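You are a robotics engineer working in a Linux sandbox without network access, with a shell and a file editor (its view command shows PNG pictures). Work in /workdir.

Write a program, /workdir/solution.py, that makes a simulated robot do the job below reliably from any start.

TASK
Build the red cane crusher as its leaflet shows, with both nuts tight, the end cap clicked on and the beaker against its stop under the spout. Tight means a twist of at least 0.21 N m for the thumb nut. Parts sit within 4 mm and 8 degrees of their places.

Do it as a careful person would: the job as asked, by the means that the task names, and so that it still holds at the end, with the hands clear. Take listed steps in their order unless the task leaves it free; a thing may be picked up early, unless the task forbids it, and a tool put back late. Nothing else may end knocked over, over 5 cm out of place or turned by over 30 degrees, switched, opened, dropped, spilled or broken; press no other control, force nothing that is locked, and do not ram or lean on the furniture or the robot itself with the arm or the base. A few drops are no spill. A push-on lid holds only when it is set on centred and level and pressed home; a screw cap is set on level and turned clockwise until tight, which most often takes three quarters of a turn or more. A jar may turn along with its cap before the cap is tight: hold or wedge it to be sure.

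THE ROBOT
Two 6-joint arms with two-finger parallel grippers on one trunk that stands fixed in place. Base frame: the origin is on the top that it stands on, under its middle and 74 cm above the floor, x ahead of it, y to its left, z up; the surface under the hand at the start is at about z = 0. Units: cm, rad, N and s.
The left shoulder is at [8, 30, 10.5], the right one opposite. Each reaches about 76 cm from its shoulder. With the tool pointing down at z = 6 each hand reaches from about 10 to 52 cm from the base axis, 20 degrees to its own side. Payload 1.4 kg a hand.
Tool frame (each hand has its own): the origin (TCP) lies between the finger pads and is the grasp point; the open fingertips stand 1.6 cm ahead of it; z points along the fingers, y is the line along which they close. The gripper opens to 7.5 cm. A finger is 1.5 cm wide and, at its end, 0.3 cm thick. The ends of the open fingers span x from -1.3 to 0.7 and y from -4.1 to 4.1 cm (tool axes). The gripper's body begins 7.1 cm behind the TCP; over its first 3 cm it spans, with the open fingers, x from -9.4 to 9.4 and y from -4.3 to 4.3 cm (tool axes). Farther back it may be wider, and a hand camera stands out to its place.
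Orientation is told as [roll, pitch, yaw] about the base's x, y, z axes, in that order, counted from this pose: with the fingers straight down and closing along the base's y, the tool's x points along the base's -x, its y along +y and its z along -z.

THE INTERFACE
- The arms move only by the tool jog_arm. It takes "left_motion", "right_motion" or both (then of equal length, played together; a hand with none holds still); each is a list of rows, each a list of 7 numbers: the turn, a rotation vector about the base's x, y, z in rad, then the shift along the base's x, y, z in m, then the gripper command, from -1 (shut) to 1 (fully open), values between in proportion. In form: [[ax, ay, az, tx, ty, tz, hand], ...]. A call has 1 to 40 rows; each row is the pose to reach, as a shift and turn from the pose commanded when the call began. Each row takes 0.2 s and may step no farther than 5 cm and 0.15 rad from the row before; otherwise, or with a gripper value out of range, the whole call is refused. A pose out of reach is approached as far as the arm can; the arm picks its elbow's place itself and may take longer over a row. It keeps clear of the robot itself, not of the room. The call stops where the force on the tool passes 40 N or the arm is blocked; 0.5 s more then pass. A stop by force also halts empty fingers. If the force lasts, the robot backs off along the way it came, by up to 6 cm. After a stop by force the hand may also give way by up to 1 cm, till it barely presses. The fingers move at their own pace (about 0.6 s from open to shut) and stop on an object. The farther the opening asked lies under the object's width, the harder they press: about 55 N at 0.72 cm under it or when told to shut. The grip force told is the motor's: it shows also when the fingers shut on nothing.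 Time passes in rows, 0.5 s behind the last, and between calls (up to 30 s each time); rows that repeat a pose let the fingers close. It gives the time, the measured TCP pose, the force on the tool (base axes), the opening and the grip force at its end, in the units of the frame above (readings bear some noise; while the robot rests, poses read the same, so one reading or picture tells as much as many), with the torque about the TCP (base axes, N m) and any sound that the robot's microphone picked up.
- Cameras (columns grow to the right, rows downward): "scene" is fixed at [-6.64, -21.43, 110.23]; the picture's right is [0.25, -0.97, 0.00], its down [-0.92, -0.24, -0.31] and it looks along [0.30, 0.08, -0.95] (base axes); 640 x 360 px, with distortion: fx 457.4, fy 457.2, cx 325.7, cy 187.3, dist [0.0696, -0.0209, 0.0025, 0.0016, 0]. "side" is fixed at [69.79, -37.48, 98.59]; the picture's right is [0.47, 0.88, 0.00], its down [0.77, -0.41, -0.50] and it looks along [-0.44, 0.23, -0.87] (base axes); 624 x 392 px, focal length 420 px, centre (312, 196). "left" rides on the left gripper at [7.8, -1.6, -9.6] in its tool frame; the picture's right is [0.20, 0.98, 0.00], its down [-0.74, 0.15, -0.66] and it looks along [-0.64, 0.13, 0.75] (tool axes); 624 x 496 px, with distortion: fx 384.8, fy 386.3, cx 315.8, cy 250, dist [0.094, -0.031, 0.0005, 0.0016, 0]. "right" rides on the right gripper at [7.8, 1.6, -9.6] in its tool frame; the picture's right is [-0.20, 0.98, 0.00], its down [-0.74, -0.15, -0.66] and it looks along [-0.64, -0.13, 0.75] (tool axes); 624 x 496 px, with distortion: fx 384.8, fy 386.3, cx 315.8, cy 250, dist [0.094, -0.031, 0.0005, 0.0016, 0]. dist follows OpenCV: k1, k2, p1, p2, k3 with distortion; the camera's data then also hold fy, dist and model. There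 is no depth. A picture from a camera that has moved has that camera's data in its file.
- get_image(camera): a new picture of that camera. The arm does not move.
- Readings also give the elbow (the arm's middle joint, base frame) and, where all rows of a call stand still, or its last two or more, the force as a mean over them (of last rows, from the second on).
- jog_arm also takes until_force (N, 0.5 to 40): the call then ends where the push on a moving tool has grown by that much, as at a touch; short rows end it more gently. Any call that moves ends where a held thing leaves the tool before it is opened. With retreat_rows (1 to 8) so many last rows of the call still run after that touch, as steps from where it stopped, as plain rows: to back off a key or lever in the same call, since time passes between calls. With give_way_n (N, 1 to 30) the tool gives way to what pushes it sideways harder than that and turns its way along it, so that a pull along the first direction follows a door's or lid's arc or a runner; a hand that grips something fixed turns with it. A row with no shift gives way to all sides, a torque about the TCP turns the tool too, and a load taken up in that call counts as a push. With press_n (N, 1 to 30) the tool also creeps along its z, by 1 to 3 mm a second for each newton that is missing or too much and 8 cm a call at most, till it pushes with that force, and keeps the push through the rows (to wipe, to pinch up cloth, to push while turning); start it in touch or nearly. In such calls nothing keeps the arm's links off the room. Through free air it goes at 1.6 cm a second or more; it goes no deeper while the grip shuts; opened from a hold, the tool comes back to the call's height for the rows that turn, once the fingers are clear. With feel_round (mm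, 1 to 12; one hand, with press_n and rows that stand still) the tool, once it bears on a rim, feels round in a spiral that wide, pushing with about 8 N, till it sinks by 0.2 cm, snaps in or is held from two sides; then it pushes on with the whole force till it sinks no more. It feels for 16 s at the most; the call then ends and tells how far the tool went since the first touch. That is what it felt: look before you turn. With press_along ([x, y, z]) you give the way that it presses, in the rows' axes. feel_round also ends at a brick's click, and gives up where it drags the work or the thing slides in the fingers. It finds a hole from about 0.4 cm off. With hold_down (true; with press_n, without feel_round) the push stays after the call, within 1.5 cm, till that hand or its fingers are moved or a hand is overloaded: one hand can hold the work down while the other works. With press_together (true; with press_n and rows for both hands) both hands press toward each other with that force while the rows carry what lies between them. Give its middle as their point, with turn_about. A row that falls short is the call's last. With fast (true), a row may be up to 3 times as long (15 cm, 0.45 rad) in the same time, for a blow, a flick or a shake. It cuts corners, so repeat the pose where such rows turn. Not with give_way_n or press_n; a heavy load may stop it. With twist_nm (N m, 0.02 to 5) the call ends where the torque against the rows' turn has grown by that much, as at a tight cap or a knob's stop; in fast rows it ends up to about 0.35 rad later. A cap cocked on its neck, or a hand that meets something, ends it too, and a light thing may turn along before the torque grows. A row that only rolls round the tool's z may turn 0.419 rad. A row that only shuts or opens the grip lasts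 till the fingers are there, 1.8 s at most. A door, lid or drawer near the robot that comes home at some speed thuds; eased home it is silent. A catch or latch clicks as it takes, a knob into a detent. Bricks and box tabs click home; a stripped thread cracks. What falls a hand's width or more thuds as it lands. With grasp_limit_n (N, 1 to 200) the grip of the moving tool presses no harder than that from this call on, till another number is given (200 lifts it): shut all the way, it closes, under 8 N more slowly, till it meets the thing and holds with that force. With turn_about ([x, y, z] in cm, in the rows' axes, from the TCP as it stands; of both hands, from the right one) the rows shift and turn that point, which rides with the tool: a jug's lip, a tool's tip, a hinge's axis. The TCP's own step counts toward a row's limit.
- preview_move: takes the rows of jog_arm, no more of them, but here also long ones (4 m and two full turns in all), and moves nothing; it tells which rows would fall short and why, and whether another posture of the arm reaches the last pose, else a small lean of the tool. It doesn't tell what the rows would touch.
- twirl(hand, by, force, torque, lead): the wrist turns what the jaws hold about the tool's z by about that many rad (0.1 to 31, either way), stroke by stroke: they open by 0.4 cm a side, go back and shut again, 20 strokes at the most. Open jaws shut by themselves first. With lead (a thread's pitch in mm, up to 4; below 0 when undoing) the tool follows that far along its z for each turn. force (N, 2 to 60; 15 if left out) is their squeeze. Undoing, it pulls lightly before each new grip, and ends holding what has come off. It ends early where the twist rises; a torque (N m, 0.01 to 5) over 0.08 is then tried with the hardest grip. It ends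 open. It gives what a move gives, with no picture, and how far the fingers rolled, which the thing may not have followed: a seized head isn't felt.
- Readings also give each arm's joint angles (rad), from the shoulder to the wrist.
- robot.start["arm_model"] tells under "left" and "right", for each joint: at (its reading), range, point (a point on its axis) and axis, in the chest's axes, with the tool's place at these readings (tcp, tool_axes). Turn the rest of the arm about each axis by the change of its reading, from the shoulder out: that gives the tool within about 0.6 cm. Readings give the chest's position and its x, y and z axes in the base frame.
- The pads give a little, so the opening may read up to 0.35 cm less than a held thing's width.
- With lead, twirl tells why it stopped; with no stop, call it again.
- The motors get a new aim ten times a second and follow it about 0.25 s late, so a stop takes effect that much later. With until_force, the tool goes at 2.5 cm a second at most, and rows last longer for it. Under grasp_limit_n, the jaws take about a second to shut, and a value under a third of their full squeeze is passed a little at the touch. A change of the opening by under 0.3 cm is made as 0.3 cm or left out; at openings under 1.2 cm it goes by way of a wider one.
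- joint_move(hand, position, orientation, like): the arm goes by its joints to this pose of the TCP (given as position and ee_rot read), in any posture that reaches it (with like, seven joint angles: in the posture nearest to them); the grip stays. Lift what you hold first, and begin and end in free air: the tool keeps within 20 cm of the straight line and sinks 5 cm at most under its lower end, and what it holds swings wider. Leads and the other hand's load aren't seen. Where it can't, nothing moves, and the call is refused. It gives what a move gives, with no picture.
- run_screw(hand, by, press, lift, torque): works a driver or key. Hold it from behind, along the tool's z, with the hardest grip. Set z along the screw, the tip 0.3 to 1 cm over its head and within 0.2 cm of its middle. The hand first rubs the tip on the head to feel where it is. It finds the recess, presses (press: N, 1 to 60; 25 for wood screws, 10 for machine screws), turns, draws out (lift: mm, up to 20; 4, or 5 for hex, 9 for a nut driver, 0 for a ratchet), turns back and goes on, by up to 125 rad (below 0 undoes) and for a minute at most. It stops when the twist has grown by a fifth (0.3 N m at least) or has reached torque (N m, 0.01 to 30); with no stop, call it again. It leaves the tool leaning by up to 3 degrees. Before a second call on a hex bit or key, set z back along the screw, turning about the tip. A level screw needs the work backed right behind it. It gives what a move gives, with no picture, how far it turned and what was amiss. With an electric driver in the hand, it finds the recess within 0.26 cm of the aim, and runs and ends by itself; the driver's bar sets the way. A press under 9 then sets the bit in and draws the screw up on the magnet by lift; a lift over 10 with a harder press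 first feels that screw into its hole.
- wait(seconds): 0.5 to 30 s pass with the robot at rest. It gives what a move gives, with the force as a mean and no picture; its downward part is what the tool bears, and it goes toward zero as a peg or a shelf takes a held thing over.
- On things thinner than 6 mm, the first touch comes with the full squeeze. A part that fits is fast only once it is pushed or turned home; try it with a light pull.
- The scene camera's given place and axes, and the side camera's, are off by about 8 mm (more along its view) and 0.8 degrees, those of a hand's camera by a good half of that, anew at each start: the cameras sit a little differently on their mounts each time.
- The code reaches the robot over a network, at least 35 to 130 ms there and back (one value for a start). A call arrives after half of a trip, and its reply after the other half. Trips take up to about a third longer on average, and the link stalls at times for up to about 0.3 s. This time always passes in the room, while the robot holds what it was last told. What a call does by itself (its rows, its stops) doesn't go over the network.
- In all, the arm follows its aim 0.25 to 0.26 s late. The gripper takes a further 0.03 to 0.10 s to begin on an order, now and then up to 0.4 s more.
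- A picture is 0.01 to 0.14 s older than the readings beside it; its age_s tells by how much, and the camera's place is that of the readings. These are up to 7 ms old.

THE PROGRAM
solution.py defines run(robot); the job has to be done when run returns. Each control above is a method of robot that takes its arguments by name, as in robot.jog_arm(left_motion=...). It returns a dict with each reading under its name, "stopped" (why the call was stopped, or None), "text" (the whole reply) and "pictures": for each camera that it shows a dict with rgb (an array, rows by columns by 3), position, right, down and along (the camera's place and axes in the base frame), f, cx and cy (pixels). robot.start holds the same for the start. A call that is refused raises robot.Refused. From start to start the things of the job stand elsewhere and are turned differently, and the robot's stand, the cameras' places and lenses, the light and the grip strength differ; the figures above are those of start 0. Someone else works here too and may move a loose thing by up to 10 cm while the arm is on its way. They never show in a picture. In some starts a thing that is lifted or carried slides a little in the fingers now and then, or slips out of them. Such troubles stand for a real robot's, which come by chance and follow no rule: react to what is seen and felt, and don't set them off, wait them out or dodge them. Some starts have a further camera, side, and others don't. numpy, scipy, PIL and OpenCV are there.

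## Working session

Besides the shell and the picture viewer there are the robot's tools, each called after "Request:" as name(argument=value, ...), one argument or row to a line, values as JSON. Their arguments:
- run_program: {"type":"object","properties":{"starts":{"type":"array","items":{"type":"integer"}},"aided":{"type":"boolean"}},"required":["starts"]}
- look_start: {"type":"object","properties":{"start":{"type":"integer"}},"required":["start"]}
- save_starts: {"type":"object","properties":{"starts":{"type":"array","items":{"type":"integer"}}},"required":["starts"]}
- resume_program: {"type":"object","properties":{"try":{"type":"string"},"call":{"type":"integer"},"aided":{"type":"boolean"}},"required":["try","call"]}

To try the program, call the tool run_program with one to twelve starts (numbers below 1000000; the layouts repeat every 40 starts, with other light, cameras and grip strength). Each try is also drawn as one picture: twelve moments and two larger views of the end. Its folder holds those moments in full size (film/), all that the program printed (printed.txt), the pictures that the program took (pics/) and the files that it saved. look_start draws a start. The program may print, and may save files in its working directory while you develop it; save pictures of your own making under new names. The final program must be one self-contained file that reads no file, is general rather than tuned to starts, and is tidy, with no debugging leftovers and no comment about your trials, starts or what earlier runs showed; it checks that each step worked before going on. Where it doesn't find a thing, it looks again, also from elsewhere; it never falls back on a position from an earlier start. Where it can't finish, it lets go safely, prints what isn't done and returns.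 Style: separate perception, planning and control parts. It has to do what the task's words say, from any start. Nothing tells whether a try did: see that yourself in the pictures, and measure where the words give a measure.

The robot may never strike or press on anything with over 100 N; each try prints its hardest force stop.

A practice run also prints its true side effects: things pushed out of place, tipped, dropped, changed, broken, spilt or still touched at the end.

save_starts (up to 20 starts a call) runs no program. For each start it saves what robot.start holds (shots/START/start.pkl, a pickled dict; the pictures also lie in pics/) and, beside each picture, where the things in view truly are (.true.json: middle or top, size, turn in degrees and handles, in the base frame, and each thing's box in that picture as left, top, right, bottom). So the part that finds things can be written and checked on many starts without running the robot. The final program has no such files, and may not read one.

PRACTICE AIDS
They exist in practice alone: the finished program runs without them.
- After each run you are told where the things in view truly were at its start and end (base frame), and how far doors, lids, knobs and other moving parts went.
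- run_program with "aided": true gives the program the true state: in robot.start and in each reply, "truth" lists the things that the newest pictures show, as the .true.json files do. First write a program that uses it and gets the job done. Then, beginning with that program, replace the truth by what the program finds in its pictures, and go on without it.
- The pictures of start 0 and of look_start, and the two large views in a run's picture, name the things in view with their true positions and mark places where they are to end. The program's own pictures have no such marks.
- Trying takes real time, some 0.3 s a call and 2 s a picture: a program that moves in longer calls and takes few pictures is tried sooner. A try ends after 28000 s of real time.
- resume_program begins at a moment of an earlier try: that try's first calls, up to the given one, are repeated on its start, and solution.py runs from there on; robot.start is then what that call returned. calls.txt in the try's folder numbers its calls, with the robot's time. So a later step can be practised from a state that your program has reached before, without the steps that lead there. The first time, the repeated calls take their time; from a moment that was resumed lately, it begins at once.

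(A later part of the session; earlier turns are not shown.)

```bash
cd /workdir; python3 - <<'E'
exec(open('/workdir/dev/sub.py').read())
sub('b_',"block((2.3, 9.7), (-40, -20), (-1, 0.4))]","block((2.3, 9.7), (-40, -20), (-1, 0.4)),\n         block((-8, 4.5), (-23, 23), (-1, 12))]")
sub('h_path',".min((1, 2)) - 1.0)",".min((1, 2)) - pad)")
sub('h_path',"""for mine, (others, sizes) in ((large[large <= wrist[-1]], (points[:, upper], radii[upper])),
                                      (large, self.other_arm)):""","""for mine, (others, sizes), pad in ((large[large <= wrist[-1]], (points[:, upper], radii[upper]), 1.0),
                                           (large, self.other_arm, 2.8)):""")
sub('k_',"(middles, radii + 1))","(middles, radii))")
sub('h_path',"return q[space.clearance(q) > 2.5][:count]","return q[space.clearance(q) > 2.3][:count]")
E
./mk.sh tmp/e3.py
```

```text
(no output)
```

Request:
resume_program(
  try="016_start3",
  call=267,
  aided=true,
)

```text
start 3: the program ran to its end; ended at 584 s after 91 calls; force stops 0; side effects: crush nut0 is still touched; picture: runs/019_start3/film.png
truly, at the start (base frame, cm): crusher base middle [28.2, 4.1, 9.3], turned -91.0 degrees; juice beaker middle [27.0, 30.5, 3.6], turned 79.0 degrees; brass bush middle [28.0, 46.3, 2.1], turned 34.0 degrees; brass bush middle [41.1, 32.7, 2.2], turned -24.0 degrees; brass bush middle [26.3, 22.7, 2.1], turned 54.0 degrees; brass bush middle [16.1, 43.6, 2.1], turned 161.0 degrees; brass bush middle [16.4, 27.6, 2.1], turned -100.0 degrees; brass bush middle [16.2, 37.5, 2.1], turned -53.0 degrees; long roll middle [47.5, 35.2, 2.2], turned -175.0 degrees; short roll middle [29.7, 39.3, 6.9], turned -37.0 degrees; short roll middle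 [35.0, 22.0, 6.9], turned -114.0 degrees; spacer sleeve middle [33.5, -32.7, 5.4], turned -90.0 degrees; spacer sleeve middle [33.5, -38.5, 5.4], turned -90.0 degrees; top plate middle [41.0, -27.5, 2.6], turned -90.0 degrees; gear middle [27.9, -33.8, 2.2], turned 95.0 degrees; gear middle [27.0, -26.5, 2.2], turned -90.0 degrees
truly, at the end (base frame, cm): crusher base middle [28.2, 4.1, 9.3], turned -91.0 degrees; juice beaker middle [27.0, 30.5, 3.6], turned 79.0 degrees; brass bush middle [33.2, 4.0, 17.0], turned -113.0 degrees; brass bush middle [29.8, 1.0, 17.0], turned -62.0 degrees; brass bush middle [16.1, 43.6, 2.1], turned 161.0 degrees; long roll middle [33.1, 4.0, 15.6], turned -116.0 degrees; short roll middle [29.9, 7.2, 14.1], turned -93.0 degrees; short roll middle [29.8, 1.0, 14.1], turned -139.0 degrees; spacer sleeve middle [31.5, 12.3, 12.2], turned -14.0 degrees; spacer sleeve middle [31.3, -4.1, 12.2], turned -38.0 degrees; top plate middle [31.4, 4.1, 16.7], turned -91.0 degrees; gear middle [27.9, -33.8, 2.2], turned 95.0 degrees; gear middle [27.0, -26.5, 2.2], turned -90.0 degrees; gear middle [27.7, -42.4, 1.9], turned -2.0 degrees; crusher crank middle [26.7, -12.4, 2.8], turned 47.0 degrees; thumb nut middle [31.5, 12.3, 18.6], turned -120.0 degrees
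```

```bash
cd /workdir; grep -v -E '^(measure|sighted|hold|  v)' runs/019_start3/log.txt | sed -e 's/  */ /g;s/\[ /[/g;s/ \]/]/g' | cut -c1-150
```

```text
plan thumb nut 0.9 1.0
LEG left -30.0
at grasp [-0.02 -0.03 -0.06]
closed thumb nut -0.2 44.7
side view 0.98 7
off [0.02 0.13 2.98] tilt [2.35 0.05] yaw 7.53
range -10.0 5.0
top 2.26 [0.03 0.12 -0.] lag [-0.26 -0.09 0.19] f [2.5, 0.7, 0.2] m [0.0, 0.03, -0.03] 2.7
down 1.01 [-0.08 -0.08 0.] lag [0.32 -0.26 0.17] f [1.5, 0.1, 0.3] m [-0.05, 0.03, -0.04] 2.7
== checkpoint 288 nut t=527 cpu=3
half 0.79 [-0.03 0.01 0.] lag [-0.01 -0.22 0.11] f [0.0, -2.7, -0.5] m [0.1, 0.01, 0.02] 2.7
end 0.74 [-0.06 0. 0.] lag [-0.03 -0.4 0.13] f [-3.0, -2.5, -3.4] m [-0.1, -0.1, 0.04] 2.7
nut [-0.01 -0.01 0.75]
NUT 0.9 149.47 [-0.05 -0.02 0.75] [0.95 0.77]
closed 0.87 [-0.12 -0.01] lag [0.2 -0.18 0.1] f [1.9, 1.4, 2.5] m [0.04, 0.09, -0.09] 2.85
half 0.81 [-0.1 -0.05] lag [0.56 -0.35 0.41] f [-3.0, 2.1, 2.5] m [0.04, -0.11, 0.03] 2.85
end 0.81 [-0.11 -0.05] lag [0.62 -0.31 -0.13] f [-2.4, 3.2, 0.2] m [-0.05, 0.01, 0.03] 2.85
NUT 0.9 148.7 [-0.07 -0.03 0.75] [1.34 1.2]
closed 0.84 [-0.1 0.08] lag [-0.06 -0.4 0.25] f [-0.2, 1.2, 0.2] m [-0.04, -0.09, 0.04] 2.89
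half 0.78 [-0.14 -0.01] lag [0.78 -0.32 -0.54] f [-2.8, 2.7, 2.6] m [0.08, 0.02, 0.06] 2.89
end 0.78 [-0.11 -0.01] lag [0.78 -0.43 -0.36] f [-1.5, 2.0, 2.4] m [0.05, 0.06, 0.08] 2.89
NUT 0.9 148.44 [-0.08 -0.02 0.74] [1.44 1.15]
closed 0.78 [-0.12 -0.06] lag [0.11 -0.46 0.07] f [1.3, 0.5, 2.1] m [0.06, 0.08, -0.05] 2.7
half 0.75 [-0.12 -0.04] lag [0.55 -0.51 -0.22] f [-1.4, 1.1, -0.1] m [0.03, 0.04, 0.02] 2.7
end 0.72 [-0.08 -0.01] lag [0.47 -0.51 -0.43] f [-2.9, 0.9, 0.2] m [0.02, 0.0, 0.07] 2.66
NUT 0.89 148.41 [-0.08 -0.01 0.74] [1.38 1.12]
closed 0.84 [-0.08 0.02] lag [0.12 -0.52 0.11] f [0.0, 0.1, 1.0] m [-0.05, 0.02, -0.06] 2.85
half 0.8 [-0.12 -0.06] lag [0.78 -0.43 -0.06] f [-3.2, 1.7, 2.1] m [0.02, -0.01, 0.01] 2.85
end 0.76 [-0.12 -0.06] lag [0.62 -0.65 0.05] f [-3.9, 2.5, 0.4] m [-0.02, 0.0, 0.04] 2.85
NUT 0.89 147.44 [-0.09 -0.01 0.73] [1.38 1.17]
closed 0.8 [-0.1 -0.06] lag [0.16 -0.38 0.35] f [-2.7, 1.2, -0.1] m [-0.09, -0.05, 0.01] 2.89
half 0.77 [-0.11 -0.05] lag [0.78 -0.43 -0.18] f [-2.9, 0.7, 2.3] m [0.07, 0.01, 0.05] 2.89
end 0.73 [-0.1 -0.07] lag [0.76 -0.52 -0.12] f [-2.3, 2.2, 0.7] m [0.07, 0.0, 0.01] 2.89
NUT 0.9 147.08 [-0.09 -0.01 0.73] [1.54 1.21]
closed 0.77 [-0.09 -0.02] lag [-0.06 -0.48 0.01] f [0.4, 0.6, 1.7] m [0.0, -0.06, 0.02] 2.7
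half 0.71 [-0.11 -0.08] lag [0.55 -0.47 -0.02] f [-1.2, 1.3, 3.1] m [0.07, 0.07, 0.05] 2.7
end 0.72 [-0.11 -0.06] lag [0.74 -0.66 -0.07] f [-2.3, 0.3, 1.1] m [0.08, -0.01, 0.04] 2.7
NUT 0.89 149.99 [-0.1 -0.01 0.71] [1.37 1.01]
closed 0.77 [-0.08 0.02] lag [0.05 -0.39 0.24] f [0.2, 1.4, 1.1] m [0.02, 0.08, -0.05] 2.85
```

```bash
cd /workdir; python3 - <<'E'
exec(open('/workdir/dev/sub.py').read())
sub('c_',"[Seat(NUT, (*at, 17.1), (STUD_TOP - 17.1,)) for at in STUDS]","[Seat(NUT, (*at, PLATE_TOP + THREAD), (STUD_TOP - PLATE_TOP - THREAD,)) for at in STUDS]")
sub('c_',"STOP_MIDDLE =","PLATE_TOP, THREAD = 17.1, 0.75\nSTOP_MIDDLE =")
sub('h_plan',"def best_pose(",'''def longest_stroke(space, at):
    """The tool's poses, in clockwise order, of the longest turn that an arm can give a nut; and its effort."""
    holds, possible = holds_for(NUT, NUT.grips[0])
    turns, best = spin(-np.arange(48) * np.pi / 24), (np.inf, None)
    for hold in holds[possible[:, 0] & (np.abs(LEANS) < 1.1), 0]:
        tools = at @ turns @ hold
        efforts = np.tile(posture_efforts(space, tools, [0 * Z, 0.4 * Z]), 2)
        for count in range(3, 18):
            sums = np.convolve(efforts, np.ones(count), "valid")[:48] / count + 25 / count
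            if sums.min() < best[0]:
                best = sums.min(), tools[(sums.argmin() + np.arange(count)) % 48]
    return best


def best_pose(''')
open('src/k_work.py','a').write('''

class Screwing:
    """Turns a thumb nut down its stud, stroke by stroke, with a leaning hand."""
    OPEN = 4.1

    def __init__(self, worker, nut):
        self.worker, self.drive, self.scene, self.nut = worker, worker.drive, worker.scene, nut
        self.at = self.scene.base.frame.at @ pose((*nut.seat.place[:2], PLATE_TOP + 0.2))
        solids = self.scene.solids([nut])
        plans = {hand: longest_stroke(Space(worker.arms[hand], hand_balls(hand, self.OPEN), solids), self.at)
                 for hand in HANDS}
        self.hand = min(plans, key=lambda hand: plans[hand][0])
        self.tools = plans[self.hand][1]
        if self.tools is None:
            raise Trouble("no hand can turn the thumb nut")
        self.arm = worker.arms[self.hand]
        log("stroke", self.hand, 7.5 * (len(self.tools) - 1), np.arccos(-self.tools[0][2, 2]) / DEG, plans[self.hand][0])

    def sight(self):
        """Finds the nut's height over the plate, and sets the stroke about the nut as the hand's camera sees it."""
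        picture = self.drive.picture(self.hand)
        modelled, self.nut.frame.cov = picture.frame.at, doubt(np.array([0.5, 0.5, 1]) * DEG, (0.03, 0.03, 0.3))
        find_crusher(self.scene, [picture])
        at = modelled @ inverse(picture.frame.at) @ self.scene.base.frame.at
        shift = carry(at, (*self.nut.seat.place[:2], PLATE_TOP + 0.2)) - self.at[:3, 3]
        self.at, self.tools = shifted(self.at, shift), shifted(self.tools, shift)
        log("nut", shift, self.nut.frame.at[2, 3] - PLATE_TOP)
        return self.nut.frame.at[2, 3] - PLATE_TOP

    def arrive(self):
        worker, grasp = self.worker, self.tools[len(self.tools) // 2]
        worker.make_room(self.hand, self.arm.joints_for(self.tools))
        back = worker.approach(self.hand, self.nut, NUT.grips[0], grasp)[1]
        worker.go(self.hand, self.arm.joints_for(shifted(grasp, back)), self.OPEN)
        self.sight()
        self.drive.reach(self.hand, self.tools[len(self.tools) // 2])
        self.drive.play(self.hand, self.arm.joints_for(self.tools[len(self.tools) // 2::-1]))

    def postures(self, step):
        """The stroke's postures, a step of turn apart."""
        turns = -np.arange(0, (len(self.tools) - 1) * np.pi / 24, step)
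        return self.arm.joints_for(turn_about(self.at[:3, 3], rot_about(Z, turns)) @ self.tools[0])
''')
sub('a_',"return pose(point - axes @ point, axes)","return pose(point - axes @ point, axes)")
E
cat > tmp/e3.py <<'E'
exec(open('/workdir/tmp/e2.py').read().split('def run(')[0].replace("    if seat.kind is NUT:","    if 0:"))
def run(robot):
    robot=Spy(robot);W=resume(robot,'016_start3/ck_267');d=W.drive;record(d);S=W.scene;seat=SEATS[12]
    do_seat(W,robot,12);N=Screwing(W,S.fitted(seat));h=N.hand;N.arrive();arm=N.arm
    def state(tag):
        lag=step_between(d.tool(h),arm.tool(d.wish[h]));log(tag,'lag',lag[:3]/DEG,lag[3:],'f',d.readings[h+'_ft_force'],'m',d.readings[h+'_moment'],d.opening(h))
    for k in range(30):
        d.fingers(h,2.0);stop=d.play(h,N.postures(3*DEG),twist_nm=0.25);state('end%d'%k)
        if stop: break
        d.fingers(h,N.OPEN);d.play(h,N.postures(7.5*DEG)[::-1])
        if k%4==3: N.sight()
    save_state(W,robot,'tight');d.fingers(h,N.OPEN);d.play(h,[q for q in N.postures(7.5*DEG)[::-1] if 1][int(np.argmin(norm(N.postures(7.5*DEG)[::-1]-d.joints(h)))):]);N.sight();d.fingers(h,2.0)
    for q in N.postures(1.5*DEG)[:24]:
        stop=d.play(h,[q]*2);state('more')
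        if stop or 'heard' in robot.last and robot.last['heard']: break
E
./mk.sh tmp/e3.py
```

```text
(no output)
```

Request:
resume_program(
  try="016_start3",
  call=267,
  aided=true,
)

```text
start 3: the program ran to its end; ended at 850 s after 133 calls; force stops 0; side effects: crush nut0 is still touched; picture: runs/020_start3/film.png
truly, at the start (base frame, cm): crusher base middle [28.2, 4.1, 9.3], turned -91.0 degrees; juice beaker middle [27.0, 30.5, 3.6], turned 79.0 degrees; brass bush middle [28.0, 46.3, 2.1], turned 34.0 degrees; brass bush middle [41.1, 32.7, 2.2], turned -24.0 degrees; brass bush middle [26.3, 22.7, 2.1], turned 54.0 degrees; brass bush middle [16.1, 43.6, 2.1], turned 161.0 degrees; brass bush middle [16.4, 27.6, 2.1], turned -100.0 degrees; brass bush middle [16.2, 37.5, 2.1], turned -53.0 degrees; long roll middle [47.5, 35.2, 2.2], turned -175.0 degrees; short roll middle [29.7, 39.3, 6.9], turned -37.0 degrees; short roll middle [35.0, 22.0, 6.9], turned -114.0 degrees; spacer sleeve middle [33.5, -32.7, 5.4], turned -90.0 degrees; spacer sleeve middle [33.5, -38.5, 5.4], turned -90.0 degrees; top plate middle [41.0, -27.5, 2.6], turned -90.0 degrees; gear middle [27.9, -33.8, 2.2], turned 95.0 degrees; gear middle [27.0, -26.5, 2.2], turned -90.0 degrees
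truly, at the end (base frame, cm): crusher base middle [28.2, 4.1, 9.3], turned -91.0 degrees; juice beaker middle [27.0, 30.5, 3.6], turned 79.0 degrees; brass bush middle [33.1, 4.0, 16.9], turned -113.0 degrees; brass bush middle [29.7, 1.0, 16.9], turned -62.0 degrees; brass bush middle [16.1, 43.6, 2.1], turned 161.0 degrees; long roll middle [33.1, 4.0, 15.6], turned -116.0 degrees; short roll middle [29.9, 7.2, 14.1], turned -93.0 degrees; short roll middle [29.8, 1.0, 14.1], turned -139.0 degrees; spacer sleeve middle [31.5, 12.3, 12.1], turned -14.0 degrees; spacer sleeve middle [31.2, -4.1, 12.2], turned -38.0 degrees; top plate middle [31.4, 4.2, 16.7], turned -91.0 degrees; gear middle [27.9, -33.8, 2.2], turned 95.0 degrees; gear middle [27.0, -26.5, 2.2], turned -90.0 degrees; gear middle [27.7, -42.4, 1.9], turned -2.0 degrees; crusher crank middle [26.7, -12.4, 2.8], turned 47.0 degrees; thumb nut middle [31.5, 12.3, 17.8], turned 71.0 degrees
```

```bash
cd /workdir; grep -v -E '^(measure|sighted|hold|  v)' runs/020_start3/log.txt | sed -e 's/  */ /g;s/\[ /[/g;s/ \]/]/g' | cut -c1-170 | awk '!/^end/ || (++n%3==0)'
```

```text
plan thumb nut 0.7 0.5
LEG 12 thumb nut left 22.5 (0, 0, 1.0) False
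at grasp [-0.04 -0.06 -0.06]
closed thumb nut -0.01 53.2
side view 0.75 142
off [-0.11 -0.1 2.52] tilt [0.79 0.16] yaw 119.89
peck 0.75 0.12 [-0.07 0.15 -0.] [1.5, -1.0, 5.3] 2.89
slide -0.25 0.06 [-0.08 0.11 -0.] [0.5, -0.4, 10.3]
VERIFY thumb nut 0.82 141.76 [0.37 0.84 0.01 -0.03 0.05 0.04]
== checkpoint 289 done12 t=513 cpu=3
stroke left 120.0 22.5 2.22
nut [-0.02 0.01 -0.05] 0.81
end2 lag [0.55 -0.18 -0.04] [0.01 0.05 -0.] f [-3.6, -0.3, -1.1] m [0.12, -0.21, 0.06] 2.7
nut [-0.03 0.07 0.06] 0.62
end5 lag [0.13 -0.4 0.1] [-0. 0.03 0.02] f [-2.5, 0.3, -3.6] m [-0.13, -0.36, 0.02] 2.89
nut [0.02 -0.03 0.05] 0.46
end8 lag [-0.11 -0.49 0.32] [-0. 0.08 0.09] f [-4.9, 0.0, -9.6] m [-0.11, -0.42, 0.06] 2.7
end11 lag [0.81 -0.46 0.08] [-0.02 0.15 -0.02] f [-4.2, -1.2, -0.3] m [0.12, -0.19, 0.02] 2.7
nut [-0.05 -0.04 -0.05] 0.29
end14 lag [-0.19 -0.11 -0.02] [-0.05 -0.13 0.] f [-2.1, 0.7, -4.9] m [-0.07, -0.29, 0.08] 2.89
nut [0.03 0.03 0.02] 0.13
end17 lag [0.31 -0.3 -0.13] [-0.02 0.07 0.05] f [-3.7, -0.7, -3.9] m [-0.07, -0.26, 0.01] 2.7
 ! 372 jog_arm [('stopped', 'stopped in row 37 (left hand): the torque grew by the amount asked; the commanded pose is now the measured one'), ('stopped in row 37 (left h
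== checkpoint 372 tight t=818 cpu=5
nut [0.02 0.01 0.02] 0.01
more lag [-0.01 -0.24 -0.52] [-0.03 -0.1 0.07] f [-0.9, 1.1, -0.8] m [0.15, -0.04, 0.08] 2.7
more lag [0.04 -0.11 -1.58] [-0. -0.07 0.06] f [-0.1, -1.1, 0.4] m [-0.21, 0.0, 0.19] 2.7
more lag [0.13 -0.02 -1.6] [-0. -0.06 0.07] f [-1.6, 1.7, -3.2] m [-0.17, -0.16, 0.26] 2.7
more lag [0.07 -0.22 -2.35] [-0.03 -0.1 0.07] f [-0.2, -0.4, -0.1] m [-0.09, -0.06, 0.35] 2.7
more lag [0.02 -0.16 -2.6] [0.03 -0.02 0.06] f [1.2, -2.4, 1.2] m [0.06, 0.04, 0.36] 2.7
more lag [0.08 -0.11 -2.58] [-0.01 -0.06 0.08] f [-0.8, 0.4, 0.3] m [0.04, -0.13, 0.41] 2.7
more lag [0.19 0.14 -2.58] [0.02 -0.05 0.06] f [1.0, -2.4, 0.4] m [0.02, 0.05, 0.44] 2.7
more lag [0.17 -0.06 -3.03] [-0.02 -0.1 0.07] f [-0.1, -2.4, 1.1] m [0.25, -0.04, 0.55] 2.7
more lag [0.27 -0.11 -3.18] [-0.03 -0.11 0.07] f [-2.1, -1.0, -3.7] m [0.37, -0.06, 0.55] 2.74
more lag [0.3 0.1 -3.16] [-0.01 -0.08 0.07] f [1.5, -1.9, 1.2] m [0.02, -0.02, 0.48] 2.74
more lag [0.35 -0.26 -3.48] [-0.04 -0.09 0.08] f [-1.8, -0.6, -2.5] m [0.15, -0.02, 0.6] 2.74
more lag [0.51 -0.01 -3.81] [-0.01 -0.09 0.07] f [0.5, -2.8, 1.6] m [0.29, -0.03, 0.63] 2.74
more lag [0.51 -0.15 -4.06] [-0.01 -0.07 0.06] f [0.8, -3.4, 0.1] m [0.32, -0.03, 0.72] 2.74
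more lag [0.53 -0.05 -4.12] [0.05 0.02 0.06] f [0.1, -0.6, 0.7] m [-0.06, -0.01, 0.74] 2.74
more lag [0.63 -0.14 -4.28] [0.02 -0.06 0.03] f [0.8, -2.9, 0.0] m [0.14, 0.04, 0.75] 2.74
more lag [0.62 -0.21 -4.7] [0.02 -0.03 0.06] f [-0.6, -1.8, -1.5] m [0.23, -0.04, 0.79] 2.74
more lag [0.61 -0.42 -4.78] [0.02 -0.02 0.04] f [-1.1, -0.8, -4.3] m [0.07, 0.0, 0.75] 2.74
more lag [0.86 -0.4 -4.93] [0.03 -0.03 0.06] f [-1.3, -0.7, -4.2] m [0.12, 0.0, 0.8] 2.74
more lag [0.95 -0.37 -5.08] [0.07 0. 0.03] f [0.0, -1.9, -0.8] m [-0.04, 0.04, 0.81] 2.77
more lag [0.78 -0.34 -4.48] [0.01 -0.02 0.06] f [-0.1, -1.0, -2.9] m [0.16, 0.03, 0.75] 2.77
more lag [0.55 -0.41 -4.64] [-0. 0. 0.07] f [-0.3, -0.9, -2.1] m [0.03, 0.08, 0.71] 2.77
more lag [0.78 -0.15 -4.28] [-0.01 0.03 0.06] f [0.6, -2.3, -1.6] m [0.0, 0.07, 0.73] 2.81
more lag [0.58 -0.11 -4.27] [-0.04 0.03 0.07] f [0.5, -1.1, -0.7] m [0.01, 0.12, 0.61] 2.81
more lag [0.36 -0.18 -4.15] [-0.07 0.05 0.05] f [-0.3, -0.7, -2.1] m [0.01, 0.01, 0.66] 2.81
```

```bash
cd /workdir && wc -l src/*.py dev/*.py tmp/e2.py tmp/e3.py tmp/s1.py && cat mk.sh
```

```text
   201 src/a_geom.py
   155 src/b_arm.py
   236 src/c_shape.py
   275 src/d_sight.py
   137 src/e_calib.py
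   380 src/f_find.py
   202 src/h_path.py
   203 src/h_plan.py
   120 src/i_drive.py
   112 src/j_hands.py
   270 src/k_work.py
    54 dev/cal.py
    71 dev/devrun.py
    63 dev/dims.py
    47 dev/dims2.py
    79 dev/ex0.py
    63 dev/kfit.py
    33 dev/kin.py
    78 dev/lib.py
    75 dev/sfm.py
     7 dev/sub.py
    19 tmp/e2.py
    15 tmp/e3.py
    26 tmp/s1.py
  2921 total
#!/bin/bash
# mk.sh FILE : dev build; solution.py loads the concatenated sources as module M and runs FILE
cd /workdir; mkdir -p build; B=/workdir/build/b$(date +%d%H%M%S).py; cat src/*.py > $B
(echo "import os;os.environ['OMP_NUM_THREADS']='1';os.environ['OPENBLAS_NUM_THREADS']='1'"; echo "BUILD='$B'"; cat dev/devrun.py; echo "M=load();M.log=devlog;M.snap=snap;globals().update({k:v for k,v in vars(M).items() if not k.startswith('__')});cv2.setNumThreads(1);np.set_printoptions(precision=2,suppress=True,linewidth=200)"; cat $1) > solution.py
python3 -m py_compile solution.py $B
```

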